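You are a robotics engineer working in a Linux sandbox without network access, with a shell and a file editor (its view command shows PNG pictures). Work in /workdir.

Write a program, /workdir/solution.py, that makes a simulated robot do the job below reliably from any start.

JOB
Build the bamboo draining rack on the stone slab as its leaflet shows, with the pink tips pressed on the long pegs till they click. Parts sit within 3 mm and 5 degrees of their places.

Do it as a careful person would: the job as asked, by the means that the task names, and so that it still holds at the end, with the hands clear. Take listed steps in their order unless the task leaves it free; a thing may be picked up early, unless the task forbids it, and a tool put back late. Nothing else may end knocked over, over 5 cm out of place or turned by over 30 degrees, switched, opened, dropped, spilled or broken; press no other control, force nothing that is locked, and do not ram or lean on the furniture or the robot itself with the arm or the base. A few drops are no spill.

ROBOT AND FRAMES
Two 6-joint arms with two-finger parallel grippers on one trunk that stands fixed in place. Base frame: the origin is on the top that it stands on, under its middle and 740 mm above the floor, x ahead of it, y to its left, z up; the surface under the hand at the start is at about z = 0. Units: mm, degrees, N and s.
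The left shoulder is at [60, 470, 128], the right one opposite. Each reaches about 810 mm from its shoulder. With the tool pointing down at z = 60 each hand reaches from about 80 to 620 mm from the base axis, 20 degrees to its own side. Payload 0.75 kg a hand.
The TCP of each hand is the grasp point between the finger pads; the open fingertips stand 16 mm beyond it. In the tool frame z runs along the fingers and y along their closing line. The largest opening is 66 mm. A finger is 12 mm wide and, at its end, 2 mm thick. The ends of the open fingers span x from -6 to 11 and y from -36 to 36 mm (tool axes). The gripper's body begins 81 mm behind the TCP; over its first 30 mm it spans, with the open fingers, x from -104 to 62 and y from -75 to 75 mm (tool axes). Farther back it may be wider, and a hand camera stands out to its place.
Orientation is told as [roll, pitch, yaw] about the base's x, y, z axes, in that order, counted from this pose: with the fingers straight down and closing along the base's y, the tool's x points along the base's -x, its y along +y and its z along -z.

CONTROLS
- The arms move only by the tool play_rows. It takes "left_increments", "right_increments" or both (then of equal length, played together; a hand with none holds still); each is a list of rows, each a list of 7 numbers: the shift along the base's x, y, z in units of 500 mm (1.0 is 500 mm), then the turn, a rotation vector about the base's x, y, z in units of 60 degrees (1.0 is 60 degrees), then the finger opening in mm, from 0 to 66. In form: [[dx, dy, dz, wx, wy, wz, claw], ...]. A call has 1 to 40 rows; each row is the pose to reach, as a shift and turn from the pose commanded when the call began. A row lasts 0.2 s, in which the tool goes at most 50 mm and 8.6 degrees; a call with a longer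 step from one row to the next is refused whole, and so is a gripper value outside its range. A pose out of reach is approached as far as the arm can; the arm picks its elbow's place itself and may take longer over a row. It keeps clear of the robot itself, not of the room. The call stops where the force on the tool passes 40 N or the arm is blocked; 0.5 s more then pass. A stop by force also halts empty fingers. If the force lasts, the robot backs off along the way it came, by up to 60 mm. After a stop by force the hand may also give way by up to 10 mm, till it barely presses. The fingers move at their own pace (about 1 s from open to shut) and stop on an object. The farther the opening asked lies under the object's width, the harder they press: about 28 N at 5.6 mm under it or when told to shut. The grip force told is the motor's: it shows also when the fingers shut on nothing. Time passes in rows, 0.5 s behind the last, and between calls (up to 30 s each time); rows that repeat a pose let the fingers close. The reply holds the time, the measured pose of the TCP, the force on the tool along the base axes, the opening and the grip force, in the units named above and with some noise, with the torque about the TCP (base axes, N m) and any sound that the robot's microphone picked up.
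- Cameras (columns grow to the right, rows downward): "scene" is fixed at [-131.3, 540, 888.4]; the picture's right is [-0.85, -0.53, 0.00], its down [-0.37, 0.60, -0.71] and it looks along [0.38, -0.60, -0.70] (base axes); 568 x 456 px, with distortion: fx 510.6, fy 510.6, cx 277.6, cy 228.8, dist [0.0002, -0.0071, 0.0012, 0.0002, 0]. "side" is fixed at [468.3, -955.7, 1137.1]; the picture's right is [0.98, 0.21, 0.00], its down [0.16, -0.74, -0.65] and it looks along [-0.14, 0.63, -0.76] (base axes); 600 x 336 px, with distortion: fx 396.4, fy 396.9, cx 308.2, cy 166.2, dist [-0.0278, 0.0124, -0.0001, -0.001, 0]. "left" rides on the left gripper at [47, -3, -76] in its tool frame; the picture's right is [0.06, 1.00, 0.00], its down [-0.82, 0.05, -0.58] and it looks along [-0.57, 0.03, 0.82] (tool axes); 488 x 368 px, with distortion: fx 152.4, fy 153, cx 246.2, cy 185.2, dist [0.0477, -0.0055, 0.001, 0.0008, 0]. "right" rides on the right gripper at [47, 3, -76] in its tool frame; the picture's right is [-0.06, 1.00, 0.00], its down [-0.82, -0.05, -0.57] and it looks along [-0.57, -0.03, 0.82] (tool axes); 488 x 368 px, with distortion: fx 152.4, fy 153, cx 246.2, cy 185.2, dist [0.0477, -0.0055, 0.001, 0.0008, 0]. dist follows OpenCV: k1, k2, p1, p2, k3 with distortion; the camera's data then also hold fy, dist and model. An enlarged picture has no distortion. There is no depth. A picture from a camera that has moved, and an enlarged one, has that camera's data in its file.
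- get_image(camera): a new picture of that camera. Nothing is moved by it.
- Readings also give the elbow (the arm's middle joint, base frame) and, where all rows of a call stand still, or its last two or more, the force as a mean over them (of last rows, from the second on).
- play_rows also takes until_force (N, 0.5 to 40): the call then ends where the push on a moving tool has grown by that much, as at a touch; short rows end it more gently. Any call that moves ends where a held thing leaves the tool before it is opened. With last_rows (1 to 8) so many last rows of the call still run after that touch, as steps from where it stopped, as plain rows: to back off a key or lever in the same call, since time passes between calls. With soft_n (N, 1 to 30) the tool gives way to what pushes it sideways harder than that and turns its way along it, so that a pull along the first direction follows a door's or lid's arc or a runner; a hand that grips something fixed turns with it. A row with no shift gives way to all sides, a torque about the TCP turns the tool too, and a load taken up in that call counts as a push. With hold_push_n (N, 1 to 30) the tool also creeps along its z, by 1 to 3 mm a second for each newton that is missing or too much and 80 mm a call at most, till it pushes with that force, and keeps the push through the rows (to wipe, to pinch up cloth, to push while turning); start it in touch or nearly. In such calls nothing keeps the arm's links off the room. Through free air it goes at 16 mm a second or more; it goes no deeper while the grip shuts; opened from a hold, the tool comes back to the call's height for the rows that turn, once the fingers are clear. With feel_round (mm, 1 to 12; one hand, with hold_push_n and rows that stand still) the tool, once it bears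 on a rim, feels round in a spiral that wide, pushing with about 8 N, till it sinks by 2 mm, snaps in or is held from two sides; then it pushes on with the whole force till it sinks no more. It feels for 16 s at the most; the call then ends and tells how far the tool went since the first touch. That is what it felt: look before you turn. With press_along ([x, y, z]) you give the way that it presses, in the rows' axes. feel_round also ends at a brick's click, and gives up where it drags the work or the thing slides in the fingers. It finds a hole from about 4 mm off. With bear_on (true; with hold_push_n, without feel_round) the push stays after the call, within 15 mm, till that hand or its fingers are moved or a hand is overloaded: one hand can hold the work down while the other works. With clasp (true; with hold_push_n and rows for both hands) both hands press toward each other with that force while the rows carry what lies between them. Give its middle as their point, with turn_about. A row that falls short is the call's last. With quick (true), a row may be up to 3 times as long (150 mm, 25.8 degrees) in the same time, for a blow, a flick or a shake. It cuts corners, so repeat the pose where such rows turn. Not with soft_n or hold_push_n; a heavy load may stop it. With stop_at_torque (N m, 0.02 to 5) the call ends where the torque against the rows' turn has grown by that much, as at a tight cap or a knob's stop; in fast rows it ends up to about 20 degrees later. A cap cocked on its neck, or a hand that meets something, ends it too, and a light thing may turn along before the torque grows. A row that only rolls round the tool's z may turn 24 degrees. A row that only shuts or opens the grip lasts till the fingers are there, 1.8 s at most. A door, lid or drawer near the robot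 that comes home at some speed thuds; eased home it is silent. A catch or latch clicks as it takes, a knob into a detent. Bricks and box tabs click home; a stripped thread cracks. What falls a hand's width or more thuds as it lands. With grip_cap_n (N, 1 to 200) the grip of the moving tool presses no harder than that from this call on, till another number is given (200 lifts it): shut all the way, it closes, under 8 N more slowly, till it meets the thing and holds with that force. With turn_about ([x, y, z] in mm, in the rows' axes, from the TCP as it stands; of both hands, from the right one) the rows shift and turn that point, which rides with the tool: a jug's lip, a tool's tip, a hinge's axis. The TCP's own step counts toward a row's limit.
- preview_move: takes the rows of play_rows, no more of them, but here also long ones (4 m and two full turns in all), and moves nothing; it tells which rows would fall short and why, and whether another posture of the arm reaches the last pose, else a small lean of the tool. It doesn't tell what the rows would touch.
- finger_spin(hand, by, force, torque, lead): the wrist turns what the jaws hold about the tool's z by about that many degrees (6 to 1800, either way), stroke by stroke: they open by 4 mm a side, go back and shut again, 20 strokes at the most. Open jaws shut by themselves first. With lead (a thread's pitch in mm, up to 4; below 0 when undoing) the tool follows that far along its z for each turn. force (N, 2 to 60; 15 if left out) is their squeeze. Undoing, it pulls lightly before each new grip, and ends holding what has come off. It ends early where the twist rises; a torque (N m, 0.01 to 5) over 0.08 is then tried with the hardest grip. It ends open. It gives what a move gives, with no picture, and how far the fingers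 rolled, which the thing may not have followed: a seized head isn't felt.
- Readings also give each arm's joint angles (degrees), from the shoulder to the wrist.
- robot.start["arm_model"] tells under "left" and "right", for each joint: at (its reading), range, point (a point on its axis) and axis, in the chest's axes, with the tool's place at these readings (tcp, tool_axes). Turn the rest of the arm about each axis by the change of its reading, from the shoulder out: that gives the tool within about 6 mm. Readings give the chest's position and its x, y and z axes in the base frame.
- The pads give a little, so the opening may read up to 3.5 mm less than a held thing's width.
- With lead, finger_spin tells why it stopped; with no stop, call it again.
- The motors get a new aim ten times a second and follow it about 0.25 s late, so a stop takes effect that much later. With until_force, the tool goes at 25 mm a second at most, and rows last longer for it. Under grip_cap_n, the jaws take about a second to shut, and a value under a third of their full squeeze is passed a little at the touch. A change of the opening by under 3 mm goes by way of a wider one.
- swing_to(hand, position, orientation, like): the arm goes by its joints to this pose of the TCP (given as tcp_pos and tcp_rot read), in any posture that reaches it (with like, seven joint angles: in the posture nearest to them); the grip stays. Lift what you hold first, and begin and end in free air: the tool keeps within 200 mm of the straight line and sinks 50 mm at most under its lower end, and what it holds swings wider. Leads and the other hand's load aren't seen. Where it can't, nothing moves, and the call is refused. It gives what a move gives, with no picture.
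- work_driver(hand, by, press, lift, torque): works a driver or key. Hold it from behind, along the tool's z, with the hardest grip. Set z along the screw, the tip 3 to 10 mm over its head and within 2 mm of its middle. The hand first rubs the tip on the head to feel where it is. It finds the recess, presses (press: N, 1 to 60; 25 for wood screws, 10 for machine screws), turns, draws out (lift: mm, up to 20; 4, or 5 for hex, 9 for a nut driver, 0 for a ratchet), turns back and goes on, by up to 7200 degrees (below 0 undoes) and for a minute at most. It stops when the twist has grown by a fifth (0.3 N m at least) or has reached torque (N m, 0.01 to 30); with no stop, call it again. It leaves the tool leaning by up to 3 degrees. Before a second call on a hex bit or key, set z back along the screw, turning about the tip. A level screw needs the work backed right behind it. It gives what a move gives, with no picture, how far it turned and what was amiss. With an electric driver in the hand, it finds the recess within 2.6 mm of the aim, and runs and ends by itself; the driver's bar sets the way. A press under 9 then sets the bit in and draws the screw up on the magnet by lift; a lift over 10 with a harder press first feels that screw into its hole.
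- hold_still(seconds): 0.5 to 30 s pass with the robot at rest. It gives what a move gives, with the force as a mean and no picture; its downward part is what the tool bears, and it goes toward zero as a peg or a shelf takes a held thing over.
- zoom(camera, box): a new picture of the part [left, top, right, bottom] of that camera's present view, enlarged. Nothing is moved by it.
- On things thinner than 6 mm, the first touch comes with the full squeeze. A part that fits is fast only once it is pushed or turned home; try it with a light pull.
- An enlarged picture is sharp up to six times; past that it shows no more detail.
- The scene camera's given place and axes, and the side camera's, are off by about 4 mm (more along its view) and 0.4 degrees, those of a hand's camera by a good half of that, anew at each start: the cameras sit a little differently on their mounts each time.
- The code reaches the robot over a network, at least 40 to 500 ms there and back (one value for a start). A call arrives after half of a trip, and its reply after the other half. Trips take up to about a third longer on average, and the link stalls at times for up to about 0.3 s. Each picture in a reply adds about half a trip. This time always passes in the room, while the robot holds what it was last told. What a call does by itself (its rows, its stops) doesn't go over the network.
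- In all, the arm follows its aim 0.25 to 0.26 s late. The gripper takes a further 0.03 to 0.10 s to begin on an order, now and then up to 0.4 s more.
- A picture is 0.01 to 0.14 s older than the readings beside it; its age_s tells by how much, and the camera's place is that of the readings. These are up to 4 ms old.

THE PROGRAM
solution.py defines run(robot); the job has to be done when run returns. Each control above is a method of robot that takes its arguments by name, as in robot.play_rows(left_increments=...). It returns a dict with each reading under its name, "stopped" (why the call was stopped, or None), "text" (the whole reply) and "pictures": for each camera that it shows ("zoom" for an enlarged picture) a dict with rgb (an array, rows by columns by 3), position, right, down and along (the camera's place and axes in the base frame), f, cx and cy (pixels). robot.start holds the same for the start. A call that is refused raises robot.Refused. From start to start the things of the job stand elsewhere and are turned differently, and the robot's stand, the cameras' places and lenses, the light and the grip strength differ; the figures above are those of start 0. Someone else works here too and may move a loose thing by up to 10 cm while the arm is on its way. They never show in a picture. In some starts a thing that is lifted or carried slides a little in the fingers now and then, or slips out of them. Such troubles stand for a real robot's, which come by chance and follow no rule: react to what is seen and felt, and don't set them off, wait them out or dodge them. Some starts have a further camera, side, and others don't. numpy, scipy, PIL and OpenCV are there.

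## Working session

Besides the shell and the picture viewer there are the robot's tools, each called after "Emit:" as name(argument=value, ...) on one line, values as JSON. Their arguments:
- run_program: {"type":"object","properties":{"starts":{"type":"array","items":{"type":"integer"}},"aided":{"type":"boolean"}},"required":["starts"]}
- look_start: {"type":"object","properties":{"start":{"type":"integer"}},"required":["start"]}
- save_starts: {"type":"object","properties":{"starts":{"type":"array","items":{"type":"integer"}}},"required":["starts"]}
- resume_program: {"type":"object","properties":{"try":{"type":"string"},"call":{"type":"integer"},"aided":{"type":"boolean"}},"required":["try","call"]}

Start 0 reads:
clock: 0.0
left_tcp_pos: [395.9, 470.4, 269.0]
left_tcp_rot: [0.1, 1.1, -0.2]
left_wrist_force: [-0.3, -1.0, -0.1]
left_torque: [0.0, -0.01, 0.01]
left_grip_width: 65.9
left_grasp_force: 0.1
left_joint angles: [0.0, -3.3, 0.0, 86.0, -0.1, 98.4, -0.2]
left_elbow: [99.6, 470.1, 430.0]
right_tcp_pos: [305.8, -411.3, 277.1]
right_tcp_rot: [-0.3, 1.0, 0.0]
right_wrist_force: [0.6, -0.2, -0.8]
right_torque: [0.02, 0.04, -0.01]
right_grip_width: 66.3
right_grasp_force: 0.0
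right_joint angles: [13.5, -18.8, 0.0, 100.1, -0.1, 99.8, 13.4]
right_elbow: [20.0, -480.6, 429.4]
chest position: [0.1, -0.0, 128.0]
chest axes: [[1.0, 0.0, 0.0], [0.0, 1.0, 0.0], [0.0, 0.0, 1.0]]
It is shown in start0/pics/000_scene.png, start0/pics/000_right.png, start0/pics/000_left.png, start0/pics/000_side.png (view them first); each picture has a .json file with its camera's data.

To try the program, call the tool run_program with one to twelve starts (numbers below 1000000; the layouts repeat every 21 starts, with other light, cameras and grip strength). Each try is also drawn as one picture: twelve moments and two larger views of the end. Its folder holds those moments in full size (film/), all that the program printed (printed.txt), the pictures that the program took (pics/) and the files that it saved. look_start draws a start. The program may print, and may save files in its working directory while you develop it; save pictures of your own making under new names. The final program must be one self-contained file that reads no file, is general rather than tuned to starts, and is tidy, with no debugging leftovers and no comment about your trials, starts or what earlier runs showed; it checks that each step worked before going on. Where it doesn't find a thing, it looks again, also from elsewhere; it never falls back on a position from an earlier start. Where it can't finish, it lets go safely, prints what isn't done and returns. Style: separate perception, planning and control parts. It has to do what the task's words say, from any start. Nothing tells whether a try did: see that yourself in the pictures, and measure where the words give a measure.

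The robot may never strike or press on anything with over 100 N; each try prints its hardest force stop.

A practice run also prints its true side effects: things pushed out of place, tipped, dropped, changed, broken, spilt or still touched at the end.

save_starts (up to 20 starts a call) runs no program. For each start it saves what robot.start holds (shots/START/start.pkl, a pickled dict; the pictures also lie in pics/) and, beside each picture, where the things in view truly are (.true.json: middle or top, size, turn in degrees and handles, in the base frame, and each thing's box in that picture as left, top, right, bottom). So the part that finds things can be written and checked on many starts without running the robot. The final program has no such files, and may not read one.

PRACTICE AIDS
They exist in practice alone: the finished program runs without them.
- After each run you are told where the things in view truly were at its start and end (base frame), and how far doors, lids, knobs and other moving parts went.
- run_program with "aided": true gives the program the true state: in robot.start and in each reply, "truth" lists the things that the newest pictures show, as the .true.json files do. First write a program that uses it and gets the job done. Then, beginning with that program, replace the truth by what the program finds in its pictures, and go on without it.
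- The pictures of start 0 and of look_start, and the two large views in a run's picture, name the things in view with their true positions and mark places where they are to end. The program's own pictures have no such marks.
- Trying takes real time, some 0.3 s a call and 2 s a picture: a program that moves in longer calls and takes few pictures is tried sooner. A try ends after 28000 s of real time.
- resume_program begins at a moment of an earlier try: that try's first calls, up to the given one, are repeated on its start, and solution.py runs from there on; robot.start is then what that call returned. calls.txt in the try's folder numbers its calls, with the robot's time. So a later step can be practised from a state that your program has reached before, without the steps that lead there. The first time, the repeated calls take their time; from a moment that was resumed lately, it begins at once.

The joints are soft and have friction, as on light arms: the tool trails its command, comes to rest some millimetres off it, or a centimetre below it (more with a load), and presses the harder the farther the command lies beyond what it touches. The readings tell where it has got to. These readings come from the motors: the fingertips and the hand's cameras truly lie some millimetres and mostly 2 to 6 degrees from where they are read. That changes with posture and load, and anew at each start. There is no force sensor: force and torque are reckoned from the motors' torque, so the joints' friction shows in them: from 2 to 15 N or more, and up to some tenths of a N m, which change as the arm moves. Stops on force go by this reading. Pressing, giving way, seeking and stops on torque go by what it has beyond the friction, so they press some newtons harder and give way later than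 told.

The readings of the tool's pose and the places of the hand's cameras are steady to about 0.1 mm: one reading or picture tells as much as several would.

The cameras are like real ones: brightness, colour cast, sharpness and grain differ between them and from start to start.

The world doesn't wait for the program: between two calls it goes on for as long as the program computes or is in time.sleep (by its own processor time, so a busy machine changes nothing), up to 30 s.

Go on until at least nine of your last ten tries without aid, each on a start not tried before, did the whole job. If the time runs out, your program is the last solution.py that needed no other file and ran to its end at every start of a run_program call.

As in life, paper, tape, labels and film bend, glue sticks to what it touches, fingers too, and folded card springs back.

```bash
cd /workdir; ls -laR . | head -50; cat start0/pics/*.json; nproc; free -g; python3 -V; python3 -c "import cv2, numpy, scipy; print(cv2.__version__, numpy.__version__, scipy.__version__)"
```

```text
.:
total 16
drwxr-xr-x  4 agent agent 4096 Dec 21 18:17 .
drwxr-xr-x 22 root  root  4096 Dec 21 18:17 ..
drwxr-xr-x  2 agent agent 4096 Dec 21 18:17 pics
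drwxr-xr-x  3 agent agent 4096 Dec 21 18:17 start0

./pics:
total 8
drwxr-xr-x 2 agent agent 4096 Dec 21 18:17 .
drwxr-xr-x 4 agent agent 4096 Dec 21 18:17 ..

./start0:
total 12
drwxr-xr-x 3 agent agent 4096 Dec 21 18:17 .
drwxr-xr-x 4 agent agent 4096 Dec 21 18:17 ..
drwxr-xr-x 2 agent agent 4096 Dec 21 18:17 pics

./start0/pics:
total 1104
drwxr-xr-x 2 agent agent   4096 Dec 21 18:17 .
drwxr-xr-x 3 agent agent   4096 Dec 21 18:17 ..
-rw-r--r-- 1 agent agent    272 Jan  1  1970 000_left.json
-rw-r--r-- 1 agent agent 226089 Jan  1  1970 000_left.png
-rw-r--r-- 1 agent agent    275 Jan  1  1970 000_right.json
-rw-r--r-- 1 agent agent 234287 Jan  1  1970 000_right.png
-rw-r--r-- 1 agent agent    275 Jan  1  1970 000_scene.json
-rw-r--r-- 1 agent agent 366209 Jan  1  1970 000_scene.png
-rw-r--r-- 1 agent agent    274 Jan  1  1970 000_side.json
-rw-r--r-- 1 agent agent 267771 Jan  1  1970 000_side.png
{"position": [350.7, 467.8, 346.1], "right": [-0.0549, 0.9985, 0.0023], "down": [0.8275, 0.0442, 0.5596], "along": [0.5587, 0.0326, -0.8288], "f": 152.4, "cx": 246.2, "cy": 185.2, "fy": 153.0, "dist": [0.0477, -0.0055, 0.001, 0.0008, 0], "model": "radial", "age_s": 0.023}{"position": [260.4, -408.2, 353.6], "right": [0.0621, 0.9981, -0.0077], "down": [0.8264, -0.0471, 0.5611], "along": [0.5597, -0.0412, -0.8278], "f": 152.4, "cx": 246.2, "cy": 185.2, "fy": 153.0, "dist": [0.0477, -0.0055, 0.001, 0.0008, 0], "model": "radial", "age_s": 0.042}{"position": [-131.3, 540.0, 888.4], "right": [-0.8474, -0.5309, 0.0], "down": [-0.3735, 0.5962, -0.7107], "along": [0.3773, -0.6022, -0.7035], "f": 510.6, "cx": 277.6, "cy": 228.8, "fy": 510.6, "dist": [0.0002, -0.0071, 0.0012, 0.0002, 0], "model": "radial", "age_s": 0.079}{"position": [468.3, -955.7, 1137.1], "right": [0.9774, 0.2115, 0.0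], "down": [0.1609, -0.7436, -0.649], "along": [-0.1372, 0.6343, -0.7608], "f": 396.4, "cx": 308.2, "cy": 166.2, "fy": 396.9, "dist": [-0.0278, 0.0124, -0.0001, -0.001, 0], "model": "radial", "age_s": 0.068}2
               total        used        free      shared  buff/cache   available
Mem:               3           0           3           0           0           3
Swap:              0           0           0
Python 3.13.15
4.12.0 2.3.5 1.16.1
```

View /workdir/start0/pics/000_scene.png

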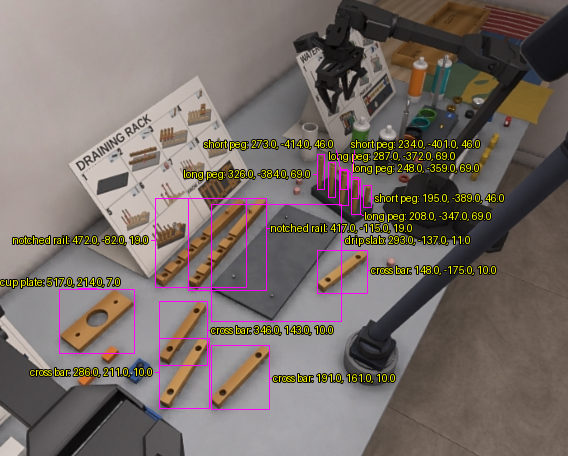

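View /workdir/start0/pics/000_right.png

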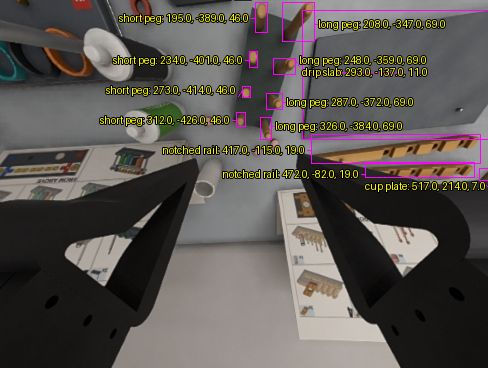

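View /workdir/start0/pics/000_left.png

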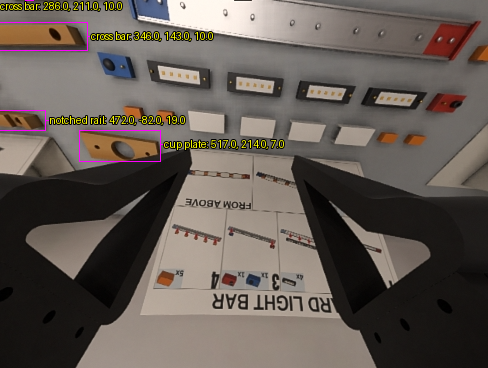

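View /workdir/start0/pics/000_side.png

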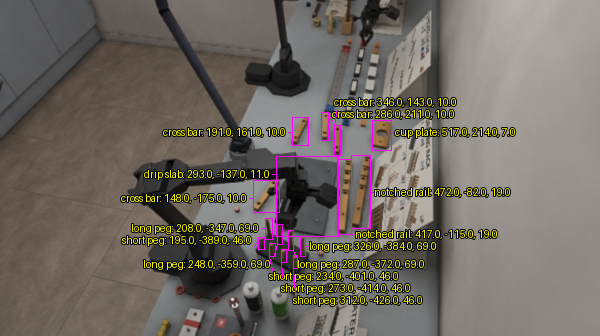

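Emit:
save_starts(starts=[0,1,2,3,4,5,6,7,8,9,10,11,12,13,14,15,16,17,18,19])

```text
shots/0: start.pkl, pics/000_scene.true.json, pics/000_right.true.json, pics/000_left.true.json, pics/000_side.true.json
shots/1: start.pkl, pics/000_scene.true.json, pics/000_right.true.json, pics/000_left.true.json, pics/000_side.true.json
shots/2: start.pkl, pics/000_scene.true.json, pics/000_right.true.json, pics/000_left.true.json, pics/000_side.true.json
shots/3: start.pkl, pics/000_scene.true.json, pics/000_right.true.json, pics/000_left.true.json, pics/000_side.true.json
shots/4: start.pkl, pics/000_scene.true.json, pics/000_right.true.json, pics/000_left.true.json, pics/000_side.true.json
shots/5: start.pkl, pics/000_scene.true.json, pics/000_right.true.json, pics/000_left.true.json, pics/000_side.true.json
shots/6: start.pkl, pics/000_scene.true.json, pics/000_right.true.json, pics/000_left.true.json, pics/000_side.true.json
shots/7: start.pkl, pics/000_scene.true.json, pics/000_right.true.json, pics/000_left.true.json, pics/000_side.true.json
shots/8: start.pkl, pics/000_scene.true.json, pics/000_right.true.json, pics/000_left.true.json, pics/000_side.true.json
shots/9: start.pkl, pics/000_scene.true.json, pics/000_right.true.json, pics/000_left.true.json, pics/000_side.true.json
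shots/10: start.pkl, pics/000_scene.true.json, pics/000_right.true.json, pics/000_left.true.json, pics/000_side.true.json
shots/11: start.pkl, pics/000_scene.true.json, pics/000_right.true.json, pics/000_left.true.json, pics/000_side.true.json
shots/12: start.pkl, pics/000_scene.true.json, pics/000_right.true.json, pics/000_left.true.json, pics/000_side.true.json
shots/13: start.pkl, pics/000_scene.true.json, pics/000_right.true.json, pics/000_left.true.json, pics/000_side.true.json
shots/14: start.pkl, pics/000_scene.true.json, pics/000_right.true.json, pics/000_left.true.json, pics/000_side.true.json
shots/15: start.pkl, pics/000_scene.true.json, pics/000_right.true.json, pics/000_left.true.json, pics/000_side.true.json
shots/16: start.pkl, pics/000_scene.true.json, pics/000_right.true.json, pics/000_left.true.json, pics/000_side.true.json
shots/17: start.pkl, pics/000_scene.true.json, pics/000_right.true.json, pics/000_left.true.json, pics/000_side.true.json
shots/18: start.pkl, pics/000_scene.true.json, pics/000_right.true.json, pics/000_left.true.json, pics/000_side.true.json
shots/19: start.pkl, pics/000_scene.true.json, pics/000_right.true.json, pics/000_left.true.json, pics/000_side.true.json
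```

```bash
cd /workdir; cat > solution.py <<'EOF'
import numpy as np, pickle
from PIL import Image
def run(robot):
    s = robot.start
    print({k:(v if k not in ('pictures',) else list(v)) for k,v in s.items()})
    print(dir(robot))
    boxes=[[60,70,260,280],[70,130,170,210],[120,100,220,180],[130,150,250,240],[100,190,200,280],[150,180,370,340],[290,130,400,240],[50,270,280,420]]
    for i,b in enumerate(boxes):
        r=robot.zoom(camera='scene',box=b)
        p=r['pictures']['zoom']
        print(r['text'], {k:v for k,v in p.items() if k!='rgb'}, p['rgb'].shape)
        Image.fromarray(p['rgb']).save(f'z{i}.png')
EOF
```

```text
(no output)
```

Emit:
run_program(starts=[0], aided=true)

```text
start 0: the program ran to its end; ended at 3 s after 8 calls; force stops 0; side effects: none; picture: runs/002_start0/film.png
truly, at the start (base frame, mm): drip slab middle [293.0, -137.0, 11.0], turned -90.0 degrees; notched rail middle [417.0, -115.0, 19.0], turned -86.0 degrees; notched rail middle [472.0, -82.0, 19.0], turned -91.0 degrees; cross bar middle [191.0, 161.0, 10.0], turned -7.0 degrees; cross bar middle [286.0, 211.0, 10.0], turned -172.0 degrees; cross bar middle [148.0, -175.0, 10.0], turned 165.0 degrees; cross bar middle [346.0, 143.0, 10.0], turned 8.0 degrees; long peg middle [208.0, -347.0, 69.0], turned -108.0 degrees; long peg middle [248.0, -359.0, 69.0], turned -108.0 degrees; long peg middle [287.0, -372.0, 69.0], turned -108.0 degrees; long peg middle [326.0, -384.0, 69.0], turned -108.0 degrees; short peg middle [195.0, -389.0, 46.0], turned -108.0 degrees; short peg middle [234.0, -401.0, 46.0], turned -108.0 degrees; short peg middle [273.0, -414.0, 46.0], turned -108.0 degrees; short peg middle [312.0, -426.0, 46.0], turned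 -108.0 degrees; cup plate middle [517.0, 214.0, 7.0], turned 177.0 degrees
truly, at the end (base frame, mm): drip slab middle [293.0, -137.0, 11.0], turned -90.0 degrees; notched rail middle [417.0, -115.0, 19.0], turned -86.0 degrees; notched rail middle [472.0, -82.0, 19.0], turned -91.0 degrees; cross bar middle [191.0, 161.0, 10.0], turned -7.0 degrees; cross bar middle [286.0, 211.0, 10.0], turned -172.0 degrees; cross bar middle [148.0, -175.0, 10.0], turned 165.0 degrees; cross bar middle [346.0, 143.0, 10.0], turned 8.0 degrees; long peg middle [208.0, -347.0, 69.0], turned -108.0 degrees; long peg middle [248.0, -359.0, 69.0], turned -108.0 degrees; long peg middle [287.0, -372.0, 69.0], turned -108.0 degrees; long peg middle [326.0, -384.0, 69.0], turned -108.0 degrees; short peg middle [195.0, -389.0, 46.0], turned -108.0 degrees; short peg middle [234.0, -401.0, 46.0], turned -108.0 degrees; short peg middle [273.0, -414.0, 46.0], turned -108.0 degrees; short peg middle [312.0, -426.0, 46.0], turned -108.0 degrees; cup plate middle [517.0, 214.0, 7.0], turned 177.0 degrees
', '__repr__', '__setattr__', '__sizeof__', '__static_attributes__', '__str__', '__subclasshook__', '__weakref__', '_answer', '_n', 'start']
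2.15 times; it has an f, cx and cy of its own {'position': array([-131.3,  540. ,  888.4]), 'right': array([-0.8474, -0.5309,  0.    ]), 'down': array([-0.3735,  0.5962, -0.7107]), 'along': array([ 0.3773, -0.6022, -0.7035]), 'f': 1099.7, 'cx': 537.6, 'cy': 342.8, 'age_s': 0.086} (453, 568, 3)
5.65 times; it has an f, cx and cy of its own {'position': array([-131.3,  540. ,  888.4]), 'right': array([-0.8474, -0.5309,  0.    ]), 'down': array([-0.3735,  0.5962, -0.7107]), 'along': array([ 0.3773, -0.6022, -0.7035]), 'f': 2885.9, 'cx': 1175.0, 'cy': 559.5, 'age_s': 0.085} (453, 568, 3)
5.65 times; it has an f, cx and cy of its own {'position': array([-131.3,  540. ,  888.4]), 'right': array([-0.8474, -0.5309,  0.    ]), 'down': array([-0.3735,  0.5962, -0.7107]), 'along': array([ 0.3773, -0.6022, -0.7035]), 'f': 2885.9, 'cx': 892.4, 'cy': 728.9, 'age_s': 0.075} (453, 568, 3)
4.73 times; it has an f, cx and cy of its own {'position': array([-131.3,  540. ,  888.4]), 'right': array([-0.8474, -0.5309,  0.    ]), 'down': array([-0.3735,  0.5962, -0.7107]), 'along': array([ 0.3773, -0.6022, -0.7035]), 'f': 2415.0, 'cx': 698.3, 'cy': 386.6, 'age_s': 0.064} (453, 568, 3)
5.03 times; it has an f, cx and cy of its own {'position': array([-131.3,  540. ,  888.4]), 'right': array([-0.8474, -0.5309,  0.    ]), 'down': array([-0.3735,  0.5962, -0.7107]), 'along': array([ 0.3773, -0.6022, -0.7035]), 'f': 2569.3, 'cx': 926.3, 'cy': 195.4, 'age_s': 0.121} (453, 568, 3)
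2.58 times; it has an f, cx and cy of its own {'position': array([-131.3,  540. ,  888.4]), 'right': array([-0.8474, -0.5309,  0.    ]), 'down': array([-0.3735,  0.5962, -0.7107]), 'along': array([ 0.3773, -0.6022, -0.7035]), 'f': 1317.6, 'cx': 329.4, 'cy': 146.2, 'age_s': 0.094} (453, 568, 3)
4.12 times; it has an f, cx and cy of its own {'position': array([-131.3,  540. ,  888.4]), 'right': array([-0.8474, -0.5309,  0.    ]), 'down': array([-0.3735,  0.5962, -0.7107]), 'along': array([ 0.3773, -0.6022, -0.7035]), 'f': 2102.3, 'cx': 6.4, 'cy': 406.9, 'age_s': 0.103} (453, 568, 3)
2.47 times; it has an f, cx and cy of its own {'position': array([-131.3,  540. ,  888.4]), 'right': array([-0.8474, -0.5309,  0.    ]), 'down': array([-0.3735,  0.5962, -0.7107]), 'along': array([ 0.3773, -0.6022, -0.7035]), 'f': 1260.6, 'cx': 562.0, 'cy': -60.0, 'age_s': 0.113} (453, 568, 3)
```

```bash
cd /workdir; ls -R runs; head -c 6000 runs/002_start0/printed.txt; echo; cat shots/0/pics/000_scene.true.json; cat runs/002_start0/calls.txt
```

```text
runs:
002_start0

runs/002_start0:
calls.txt
film
film.png
pics
printed.txt
solution.py
z0.png
z1.png
z2.png
z3.png
z4.png
z5.png
z6.png
z7.png

runs/002_start0/film:
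00_0s.png
01_0s.png
02_0s.png
03_0s.png
04_0s.png
05_0s.png
06_3s.png
07_3s.png
08_3s.png
09_3s.png
10_3s.png
11_3s.png

runs/002_start0/pics:
000_left.json
000_left.png
000_right.json
000_right.png
000_scene.json
000_scene.png
000_side.json
000_side.png
001_zoom.json
001_zoom.png
002_zoom.json
002_zoom.png
003_zoom.json
003_zoom.png
004_zoom.json
004_zoom.png
005_zoom.json
005_zoom.png
006_zoom.json
006_zoom.png
007_zoom.json
007_zoom.png
008_zoom.json
008_zoom.png
{'stopped': None, 'text': 'clock: 0.0\nleft_tcp_pos: [395.9, 470.4, 269.0]\nleft_tcp_rot: [0.1, 1.1, -0.2]\nleft_wrist_force: [-0.3, -1.0, -0.1]\nleft_torque: [0.0, -0.01, 0.01]\nleft_grip_width: 65.9\nleft_grasp_force: 0.1\nleft_joint angles: [0.0, -3.3, 0.0, 86.0, -0.1, 98.4, -0.2]\nleft_elbow: [99.6, 470.1, 430.0]\nright_tcp_pos: [305.8, -411.3, 277.1]\nright_tcp_rot: [-0.3, 1.0, 0.0]\nright_wrist_force: [0.6, -0.2, -0.8]\nright_torque: [0.02, 0.04, -0.01]\nright_grip_width: 66.3\nright_grasp_force: 0.0\nright_joint angles: [13.5, -18.8, 0.0, 100.1, -0.1, 99.8, 13.4]\nright_elbow: [20.0, -480.6, 429.4]\nchest position: [0.1, -0.0, 128.0]\nchest axes: [[1.0, 0.0, 0.0], [0.0, 1.0, 0.0], [0.0, 0.0, 1.0]]', 'clock': 0.0, 'left_tcp_pos': [395.9, 470.4, 269.0], 'left_tcp_rot': [0.1, 1.1, -0.2], 'left_wrist_force': [-0.3, -1.0, -0.1], 'left_torque': [0.0, -0.01, 0.01], 'left_grip_width': 65.9, 'left_grasp_force': 0.1, 'left_joint angles': [0.0, -3.3, 0.0, 86.0, -0.1, 98.4, -0.2], 'left_elbow': [99.6, 470.1, 430.0], 'right_tcp_pos': [305.8, -411.3, 277.1], 'right_tcp_rot': [-0.3, 1.0, 0.0], 'right_wrist_force': [0.6, -0.2, -0.8], 'right_torque': [0.02, 0.04, -0.01], 'right_grip_width': 66.3, 'right_grasp_force': 0.0, 'right_joint angles': [13.5, -18.8, 0.0, 100.1, -0.1, 99.8, 13.4], 'right_elbow': [20.0, -480.6, 429.4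], 'chest position': [0.1, -0.0, 128.0], 'chest axes': [[1.0, 0.0, 0.0], [0.0, 1.0, 0.0], [0.0, 0.0, 1.0]], 'truth': [{'name': 'drip slab', 'centre': [293.0, -137.0, 11.0], 'size': [320.0, 160.0, 22.0], 'yaw': -90.0, 'tilt': 0, 'foot_top_z': [0.0, 22.0]}, {'name': 'notched rail', 'centre': [417.0, -115.0, 19.0], 'size': [310.0, 22.0, 37.0], 'yaw': -86.0, 'tilt': 0, 'foot_top_z': [0.0, 37.0]}, {'name': 'notched rail', 'centre': [472.0, -82.0, 19.0], 'size': [310.0, 22.0, 37.0], 'yaw': -91.0, 'tilt': 0, 'foot_top_z': [0.0, 37.0]}, {'name': 'cross bar', 'centre': [191.0, 161.0, 10.0], 'size': [20.0, 144.0, 20.0], 'yaw': -7.0, 'tilt': 0, 'foot_top_z': [0.0, 20.0]}, {'name': 'cross bar', 'centre': [286.0, 211.0, 10.0], 'size': [20.0, 144.0, 20.0], 'yaw': -172.0, 'tilt': 0, 'foot_top_z': [0.0, 20.0]}, {'name': 'cross bar', 'centre': [148.0, -175.0, 10.0], 'size': [20.0, 144.0, 20.0], 'yaw': 165.0, 'tilt': 0, 'foot_top_z': [0.0, 20.0]}, {'name': 'cross bar', 'centre': [346.0, 143.0, 10.0], 'size': [20.0, 144.0, 20.0], 'yaw': 8.0, 'tilt': 0, 'foot_top_z': [0.0, 20.0]}, {'name': 'long peg', 'centre': [208.0, -347.0, 69.0], 'size': [12.0, 12.0, 125.0], 'yaw': -108.0, 'tilt': 0, 'foot_top_z': [6.0, 131.0]}, {'name': 'long peg', 'centre': [248.0, -359.0, 69.0], 'size': [12.0, 12.0, 125.0], 'yaw': -108.0, 'tilt': 0, 'foot_top_z': [6.0, 131.0]}, {'name': 'long peg', 'centre': [287.0, -372.0, 69.0], 'size': [12.0, 12.0, 125.0], 'yaw': -108.0, 'tilt': 0, 'foot_top_z': [6.0, 131.0]}, {'name': 'long peg', 'centre': [326.0, -384.0, 69.0], 'size': [12.0, 12.0, 125.0], 'yaw': -108.0, 'tilt': 0, 'foot_top_z': [6.0, 131.0]}, {'name': 'short peg', 'centre': [195.0, -389.0, 46.0], 'size': [12.0, 12.0, 80.0], 'yaw': -108.0, 'tilt': 0, 'foot_top_z': [6.0, 86.0]}, {'name': 'short peg', 'centre': [234.0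, -401.0, 46.0], 'size': [12.0, 12.0, 80.0], 'yaw': -108.0, 'tilt': 0, 'foot_top_z': [6.0, 86.0]}, {'name': 'short peg', 'centre': [273.0, -414.0, 46.0], 'size': [12.0, 12.0, 80.0], 'yaw': -108.0, 'tilt': 0, 'foot_top_z': [6.0, 86.0]}, {'name': 'short peg', 'centre': [312.0, -426.0, 46.0], 'size': [12.0, 12.0, 80.0], 'yaw': -108.0, 'tilt': 0, 'foot_top_z': [6.0, 86.0]}, {'name': 'cup plate', 'centre': [517.0, 214.0, 7.0], 'size': [58.0, 144.0, 14.0], 'yaw': 177.0, 'tilt': 0, 'foot_top_z': [0.0, 14.0]}], 'pictures': ['scene', 'right', 'left', 'side'], 'arm_model': {'left': {'at': [0.0, -3.29, 0.0, 86.02, -0.12, 98.41, -0.24], 'range': [[-175.0, 175.0], [-104.0, 70.0], [0.0, 0.0], [2.0, 178.0], [-175.0, 175.0], [-105.0, 126.0], [-175.0, 175.0]], 'point': [[60.0, 470.0, -48.0], [60.0, 470.0, 0.0], [60.0, 470.0, 0.0], [102.2, 470.0, 303.0], [300.6, 470.0, 328.3], [399.8, 470.0, 340.9], [397.8, 470.2, 236.2]], 'axis': [[0.0, 0.0, -1.0], [-0.0001, 1.0, 0.0], [0.0, 0.0, 0.0], [-0.0001, 1.0, 0.0], [-0.992, -0.0001, -0.1265], [-0.0003, 1.0, 0.0021], [0.0198, -0.0021, 0.9998]], 'slides': [False, False, False, False, False, False, False], 'tcp': [395.9, 470.4, 141.2], 'tool_axes': [[-0.9998, 0.003, 0.019], [0.003, 1.0, 0.0021], [-0.019, 0.0021, -0.9998]]}, 'right': {'at': [13.48, -18.75, 0.0, 100.06, -0.06, 99.78, 13.43], 'range': [[-175.0, 175.0], [-104.0, 70.0], [0.0, 0.0], [2.0, 178.0], [-175.0, 175.0], [-105.0, 126.0], [-175.0, 175.0]], 'point': [[60.0, -470.0, -48.0], [60.0, -470.0, 0.0], [60.0, -470.0, 0.0], [21.0, -479.3, 303.3], [213.3, -433.2, 333.5], [309.4, -410.2, 348.6], [307.5, -410.8, 243.9]], 'axis': [[0.0, 0.0, 1.0], [-0.2331, 0.9724, 0.0], [0.0, 0.0, 0.0], [-0.2331, 0.9724, 0.0], [0.9613, 0.2305, 0.1511], [-0.233, 0.9725, -0.0011], [-0.0183, -0.0055, -0.9998]], 'slides':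 [False, False, False, False, False, False, False], 'tcp': [305.8, -411.3, 148.9], 'tool_axes': [[-0.9998, 0.0002, 0.0175], [0.0001, 1.0, -0.0055], [-0.0175, -0.0055, -0.9998]]}}}
['Refused', '__class__', '__delattr__', '__dict__', '__dir__', '__doc__', '__eq__', '__firstlineno__', '__format__', '__ge__', '__getattr__', '__getattribute__', '__getstate__', '__gt__', '__hash__', '__init__', '__init_subclass__', '__le__', '__lt__', '__module__', '__ne__', '__new__', '__reduce__', '__reduce_ex__', '__repr__', '__setattr__', '__sizeof__', '__static_attributes__', '__str__', '__subclasshook__', '__weakref__', '_answer', '_n', 'start']
2.15 times; it has an f, cx and cy of its own {'position': array([-131.3,  540. ,  888.4]), 'right': array([-0.8474, -0.5309,  0.    ]), 'down': array([-0.3735,  0.5962, -0.7107]), 'along': array([ 0.3773, -0.6022, -0.7035]), 'f': 1099.7, 'cx': 537.6, 'cy': 342.8, 'age_s': 0.086} (453, 568, 3)
5.65 times; it has an f, cx and cy of its own {'position': array([-131.3,  540. ,  888.4]), 'right': array([-0.8474, -0.5
{"time_s": 0.0, "things": [{"name": "drip slab", "centre": [293.0, -137.0, 11.0], "size": [320.0, 160.0, 22.0], "yaw": -90.0, "tilt": 0, "foot_top_z": [0.0, 22.0], "box": [211, 204, 341, 321]}, {"name": "notched rail", "centre": [417.0, -115.0, 19.0], "size": [310.0, 22.0, 37.0], "yaw": -86.0, "tilt": 0, "foot_top_z": [0.0, 37.0], "box": [188, 198, 266, 290]}, {"name": "notched rail", "centre": [472.0, -82.0, 19.0], "size": [310.0, 22.0, 37.0], "yaw": -91.0, "tilt": 0, "foot_top_z": [0.0, 37.0], "box": [155, 198, 246, 287]}, {"name": "cross bar", "centre": [191.0, 161.0, 10.0], "size": [20.0, 144.0, 20.0], "yaw": -7.0, "tilt": 0, "foot_top_z": [0.0, 20.0], "box": [211, 345, 269, 409]}, {"name": "cross bar", "centre": [286.0, 211.0, 10.0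], "size": [20.0, 144.0, 20.0], "yaw": -172.0, "tilt": 0, "foot_top_z": [0.0, 20.0], "box": [159, 338, 209, 408]}, {"name": "cross bar", "centre": [148.0, -175.0, 10.0], "size": [20.0, 144.0, 20.0], "yaw": 165.0, "tilt": 0, "foot_top_z": [0.0, 20.0], "box": [317, 250, 367, 293]}, {"name": "cross bar", "centre": [346.0, 143.0, 10.0], "size": [20.0, 144.0, 20.0], "yaw": 8.0, "tilt": 0, "foot_top_z": [0.0, 20.0], "box": [159, 301, 207, 365]}, {"name": "long peg", "centre": [208.0, -347.0, 69.0], "size": [12.0, 12.0, 125.0], "yaw": -108.0, "tilt": 0, "foot_top_z": [6.0, 131.0], "box": [351, 179, 360, 214]}, {"name": "long peg", "centre": [248.0, -359.0, 69.0], "size": [12.0, 12.0, 125.0], "yaw": -108.0, "tilt": 0, "foot_top_z": [6.0, 131.0], "box": [339, 170, 348, 205]}, {"name": "long peg", "centre": [287.0, -372.0, 69.0], "size": [12.0, 12.0, 125.0], "yaw": -108.0, "tilt": 0, "foot_top_z": [6.0, 131.0], "box": [328, 162, 335, 197]}, {"name": "long peg", "centre": [326.0, -384.0, 69.0], "size": [12.0, 12.0, 125.0], "yaw": -108.0, "tilt": 0, "foot_top_z": [6.0, 131.0], "box": [317, 154, 324, 189]}, {"name": "short peg", "centre": [195.0, -389.0, 46.0], "size": [12.0, 12.0, 80.0], "yaw": -108.0, "tilt": 0, "foot_top_z": [6.0, 86.0], "box": [363, 185, 371, 207]}, {"name": "short peg", "centre": [234.0, -401.0, 46.0], "size": [12.0, 12.0, 80.0], "yaw": -108.0, "tilt": 0, "foot_top_z": [6.0, 86.0], "box": [351, 177, 358, 198]}, {"name": "short peg", "centre": [273.0, -414.0, 46.0], "size": [12.0, 12.0, 80.0], "yaw": -108.0, "tilt": 0, "foot_top_z": [6.0, 86.0], "box": [340, 169, 347, 189]}, {"name": "short peg", "centre": [312.0, -426.0, 46.0], "size": [12.0, 12.0, 80.0], "yaw": -108.0, "tilt": 0, "foot_top_z": [6.0, 86.0]}, {"name": "cup plate", "centre": [517.0, 214.0, 7.0], "size":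 [58.0, 144.0, 14.0], "yaw": 177.0, "tilt": 0, "foot_top_z": [0.0, 14.0], "box": [59, 289, 134, 353]}]}1 0.1 s zoom
2 0.5 s zoom
3 0.9 s zoom
4 1.3 s zoom
5 1.7 s zoom
6 2.1 s zoom
7 2.6 s zoom
8 3.0 s zoom
```

View /workdir/runs/002_start0/film.png

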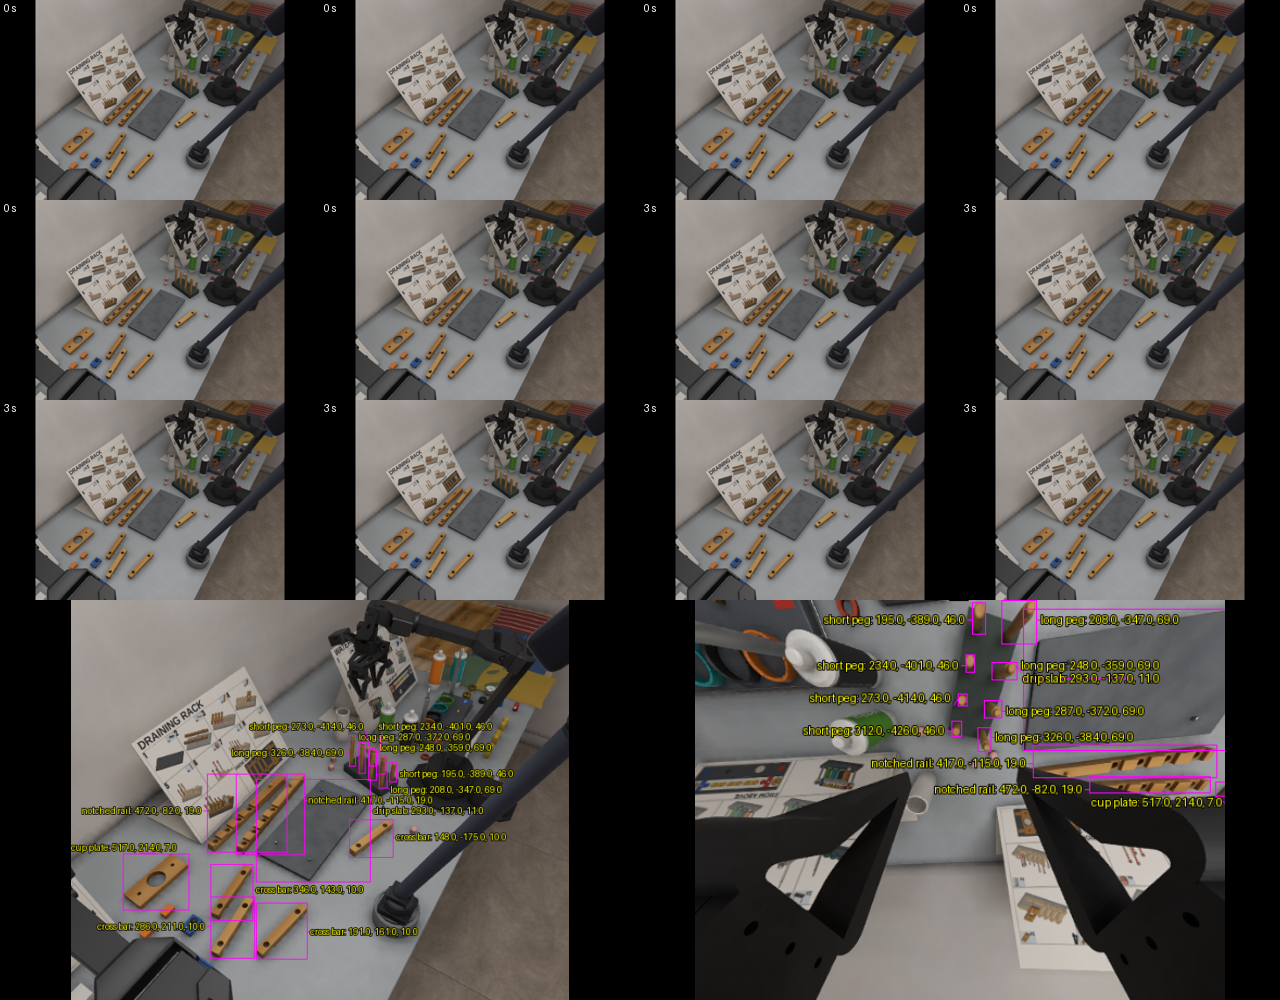

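```bash
cd /workdir/runs/002_start0; python3 -c "
from PIL import Image
ims=[Image.open(f'z{i}.png') for i in range(8)]
for k in range(2):
    W=Image.new('RGB',(568*2,453*2))
    for j in range(4):
        W.paste(ims[k*4+j],((j%2)*568,(j//2)*453))
    W.save(f'/tmp/m{k}.png')
"
```

```text
(no output)
```

View /tmp/m0.png

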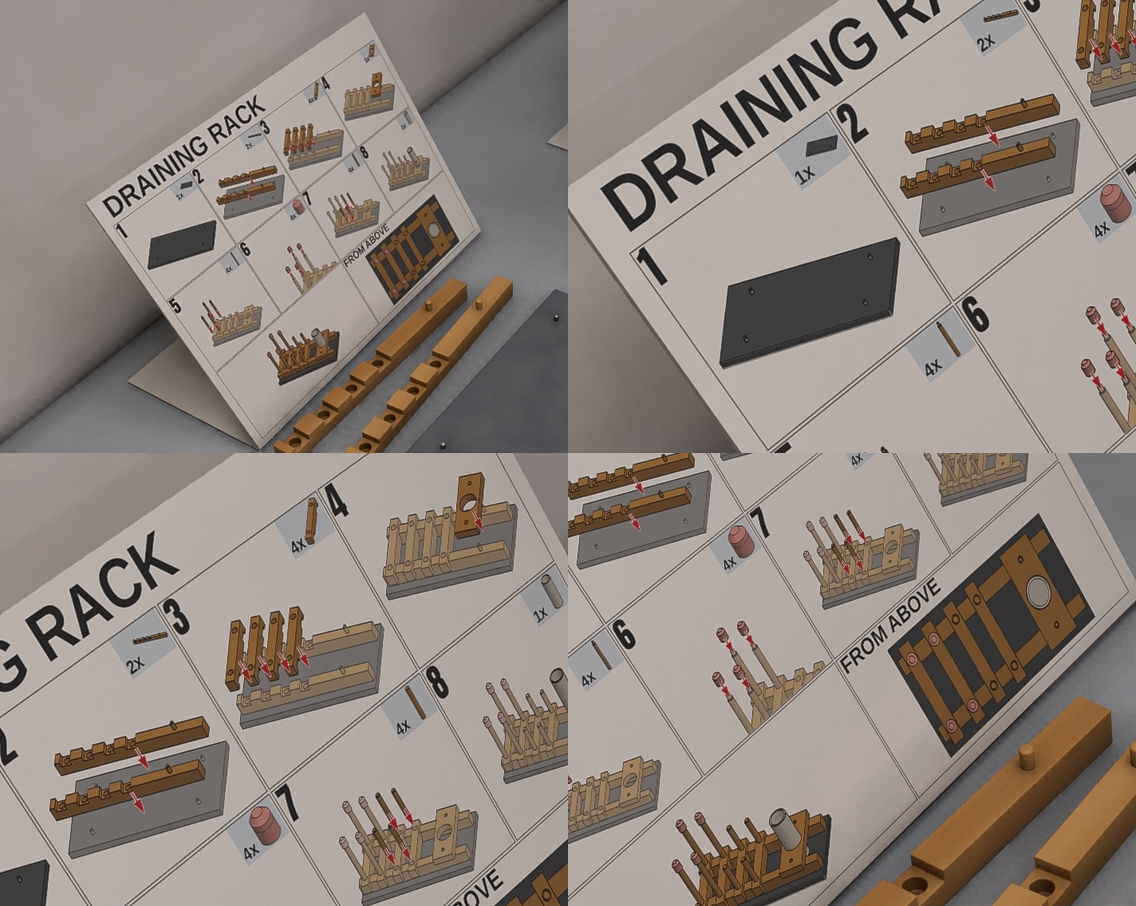

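View /tmp/m1.png

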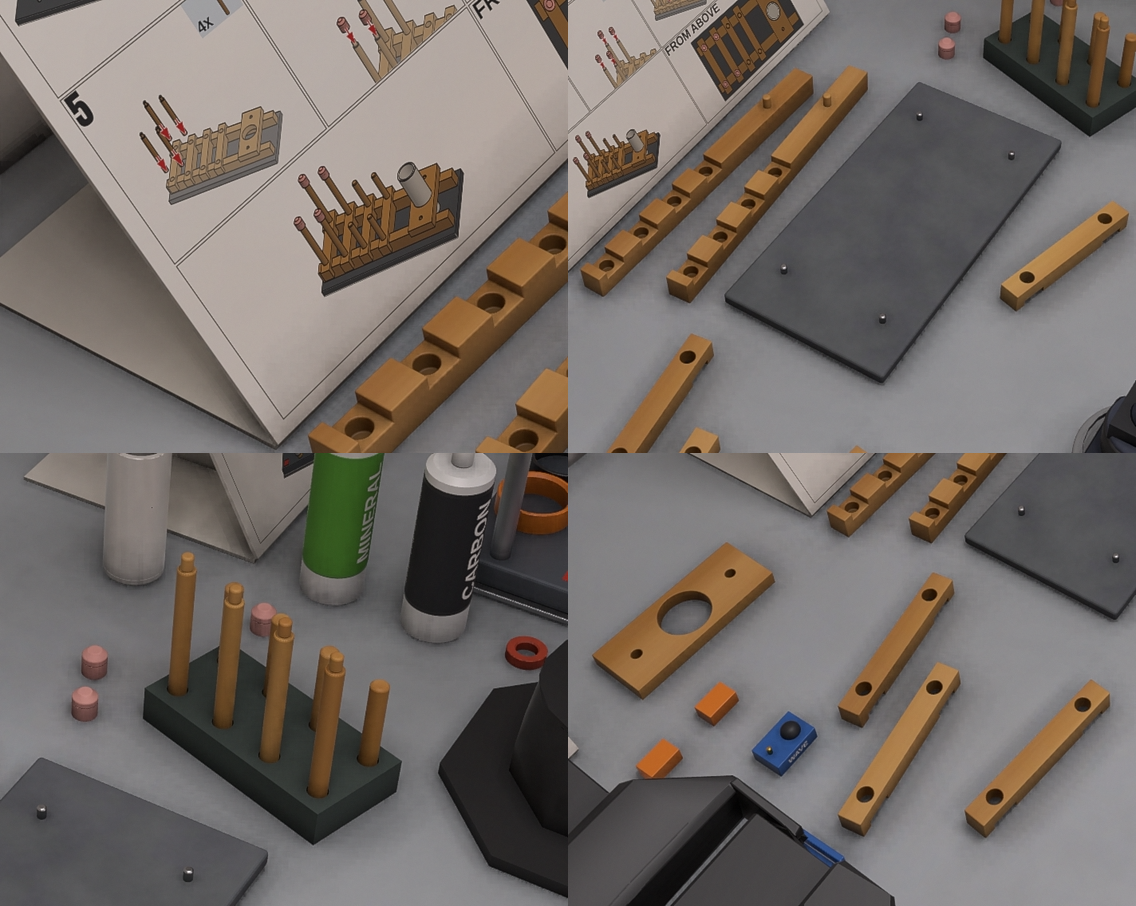

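```bash
cd /workdir; ls shots/0 shots/0/pics; python3 -c "
import pickle, numpy as np, json
from PIL import Image
for k in range(4):
    W=Image.new('RGB',(568*3,456*2))
    for j in range(5):
        s=pickle.load(open(f'shots/{k*5+j}/start.pkl','rb'))
        im=Image.fromarray(s['pictures']['scene']['rgb'])
        W.paste(im,((j%3)*568,(j//3)*456))
        print(k*5+j, list(s['pictures']), im.size, s['pictures']['scene']['position'], s['pictures']['scene']['along'], s['pictures']['scene']['f'],s['pictures']['right']['f'],s['pictures']['right']['rgb'].shape, s['left_tcp_pos'], s['right_tcp_pos'], s['chest position'])
    W.save(f'/tmp/s{k}.png')
"
```

```text
shots/0:
pics
start.pkl

shots/0/pics:
000_left.json
000_left.png
000_left.true.json
000_right.json
000_right.png
000_right.true.json
000_scene.json
000_scene.png
000_scene.true.json
000_side.json
000_side.png
000_side.true.json
0 ['scene', 'right', 'left', 'side'] (568, 456) [-131.3  540.   888.4] [ 0.3773 -0.6022 -0.7035] 510.6 152.4 (368, 488, 3) [395.9, 470.4, 269.0] [305.8, -411.3, 277.1] [0.1, -0.0, 128.0]
1 ['scene', 'right', 'left', 'side'] (568, 456) [-282.   532.7  761.4] [ 0.5499 -0.5832 -0.5979] 614.3 152.4 (368, 488, 3) [395.9, 469.7, 275.8] [300.0, -348.3, 283.8] [0.1, -0.1, 128.0]
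2 ['scene', 'right', 'left', 'side'] (568, 456) [ -99.4  742.9 1192.7] [ 0.2987 -0.5663 -0.7682] 617.6 152.4 (368, 488, 3) [395.0, 471.3, 226.7] [332.7, -424.0, 233.9] [0.1, -0.0, 127.9]
3 ['scene', 'right', 'left', 'side'] (568, 456) [ 11.  660.  951.3] [ 0.2466 -0.6514 -0.7175] 522.7 152.4 (368, 488, 3) [396.3, 471.3, 282.3] [308.7, -469.7, 290.2] [-0.0, -0.1, 127.9]
4 ['scene', 'right', 'left', 'side'] (568, 456) [-236.   645.8 1250.6] [ 0.391  -0.4619 -0.7961] 617.6 152.4 (368, 488, 3) [394.3, 471.9, 201.6] [270.6, -319.6, 342.4] [0.0, 0.1, 127.9]
5 ['scene', 'right', 'left', 'side'] (568, 456) [ -40.5  449.7 1002. ] [ 0.276  -0.5104 -0.8144] 430.6 152.4 (368, 488, 3) [395.9, 470.7, 254.6] [316.0, -460.2, 262.5] [-0.0, 0.2, 128.0]
6 ['scene', 'right', 'left', 'side'] (568, 456) [-132.2  472.8  931.2] [ 0.3812 -0.5204 -0.7641] 436.0 152.4 (368, 488, 3) [395.8, 469.3, 273.3] [378.5, -420.5, 280.5] [-0.0, 0.2, 128.3]
7 ['scene', 'right', 'left', 'side'] (568, 456) [ -48.9 -756.9 1247.5] [ 0.1736  0.473  -0.8638] 617.6 152.4 (368, 488, 3) [395.9, 468.7, 259.1] [297.7, -406.2, 266.4] [-0.0, 0.0, 128.2]
8 ['scene', 'right', 'left', 'side'] (568, 456) [-826.2 1397.6 1258. ] [ 0.4983 -0.6846 -0.5319] 617.6 152.4 (368, 488, 3) [287.1, -0.4, 208.2] [363.6, -394.5, 232.3] [-0.2, 0.0, 128.0]
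9 ['scene', 'right', 'left', 'side'] (568, 456) [-149.   642.3  818.9] [ 0.4346 -0.6197 -0.6536] 468.4 152.4 (368, 488, 3) [395.2, 469.1, 237.0] [281.8, -356.1, 243.4] [-0.1, 0.1, 128.0]
10 ['scene', 'right', 'left', 'side'] (568, 456) [-258.9 -901.6 1018. ] [ 0.4017  0.61   -0.683 ] 600.9 152.4 (368, 488, 3) [396.0, 468.7, 270.6] [330.3, -368.8, 277.7] [-0.0, 0.1, 127.9]
11 ['scene', 'right', 'left', 'side'] (568, 456) [-53.  595.  932.9] [ 0.3433 -0.5807 -0.7382] 503.4 152.4 (368, 488, 3) [395.5, 469.3, 263.9] [270.8, -401.6, 269.5] [-0.0, -0.2, 127.9]
12 ['scene', 'right', 'left', 'side'] (568, 456) [ 508.1 -872.   628.8] [-0.301   0.7359 -0.6065] 524.0 152.4 (368, 488, 3) [287.0, -3.9, 208.7] [311.4, -426.2, 316.9] [-0.0, 0.1, 128.1]
13 ['scene', 'right', 'left', 'side'] (568, 456) [  84.4  -22.7 1137.1] [ 1.267e-01  5.000e-04 -9.919e-01] 444.2 152.4 (368, 488, 3) [394.1, 468.8, 201.7] [332.8, -389.4, 337.5] [0.0, -0.1, 128.0]
14 ['scene', 'right', 'left', 'side'] (568, 456) [-379.8  604.6  739.9] [ 0.5257 -0.6578 -0.5394] 601.3 152.4 (368, 488, 3) [396.3, 471.4, 276.4] [370.3, -460.7, 283.1] [-0.1, -0.0, 128.0]
15 ['scene', 'right', 'left', 'side'] (568, 456) [-256.9  753.   669.5] [ 0.5471 -0.6722 -0.4989] 513.9 152.4 (368, 488, 3) [395.8, 469.8, 264.3] [341.8, -427.0, 271.0] [0.0, 0.0, 128.0]
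16 ['scene', 'right', 'left', 'side'] (568, 456) [-203.1  679.4 1311. ] [ 0.3562 -0.5049 -0.7862] 617.6 152.4 (368, 488, 3) [394.2, 469.3, 202.3] [284.9, -348.0, 342.4] [-0.0, 0.1, 128.0]
17 ['scene', 'right', 'left', 'side'] (568, 456) [  49.7 -878.3  612.2] [ 0.3415  0.7164 -0.6084] 617.6 152.4 (368, 488, 3) [287.1, -3.6, 208.6] [279.8, -311.9, 332.9] [-0.0, 0.0, 128.0]
18 ['scene', 'right', 'left', 'side'] (568, 456) [-386.9  674.3  987.5] [ 0.4838 -0.5829 -0.6528] 617.6 152.4 (368, 488, 3) [287.3, -8.9, 208.6] [290.8, -300.9, 338.7] [-0.1, 0.0, 128.0]
19 ['scene', 'right', 'left', 'side'] (568, 456) [-224.9  567.5  800.3] [ 0.5485 -0.5444 -0.6347] 459.4 152.4 (368, 488, 3) [395.2, 468.6, 239.0] [314.3, -372.7, 245.8] [-0.1, -0.1, 128.2]
```

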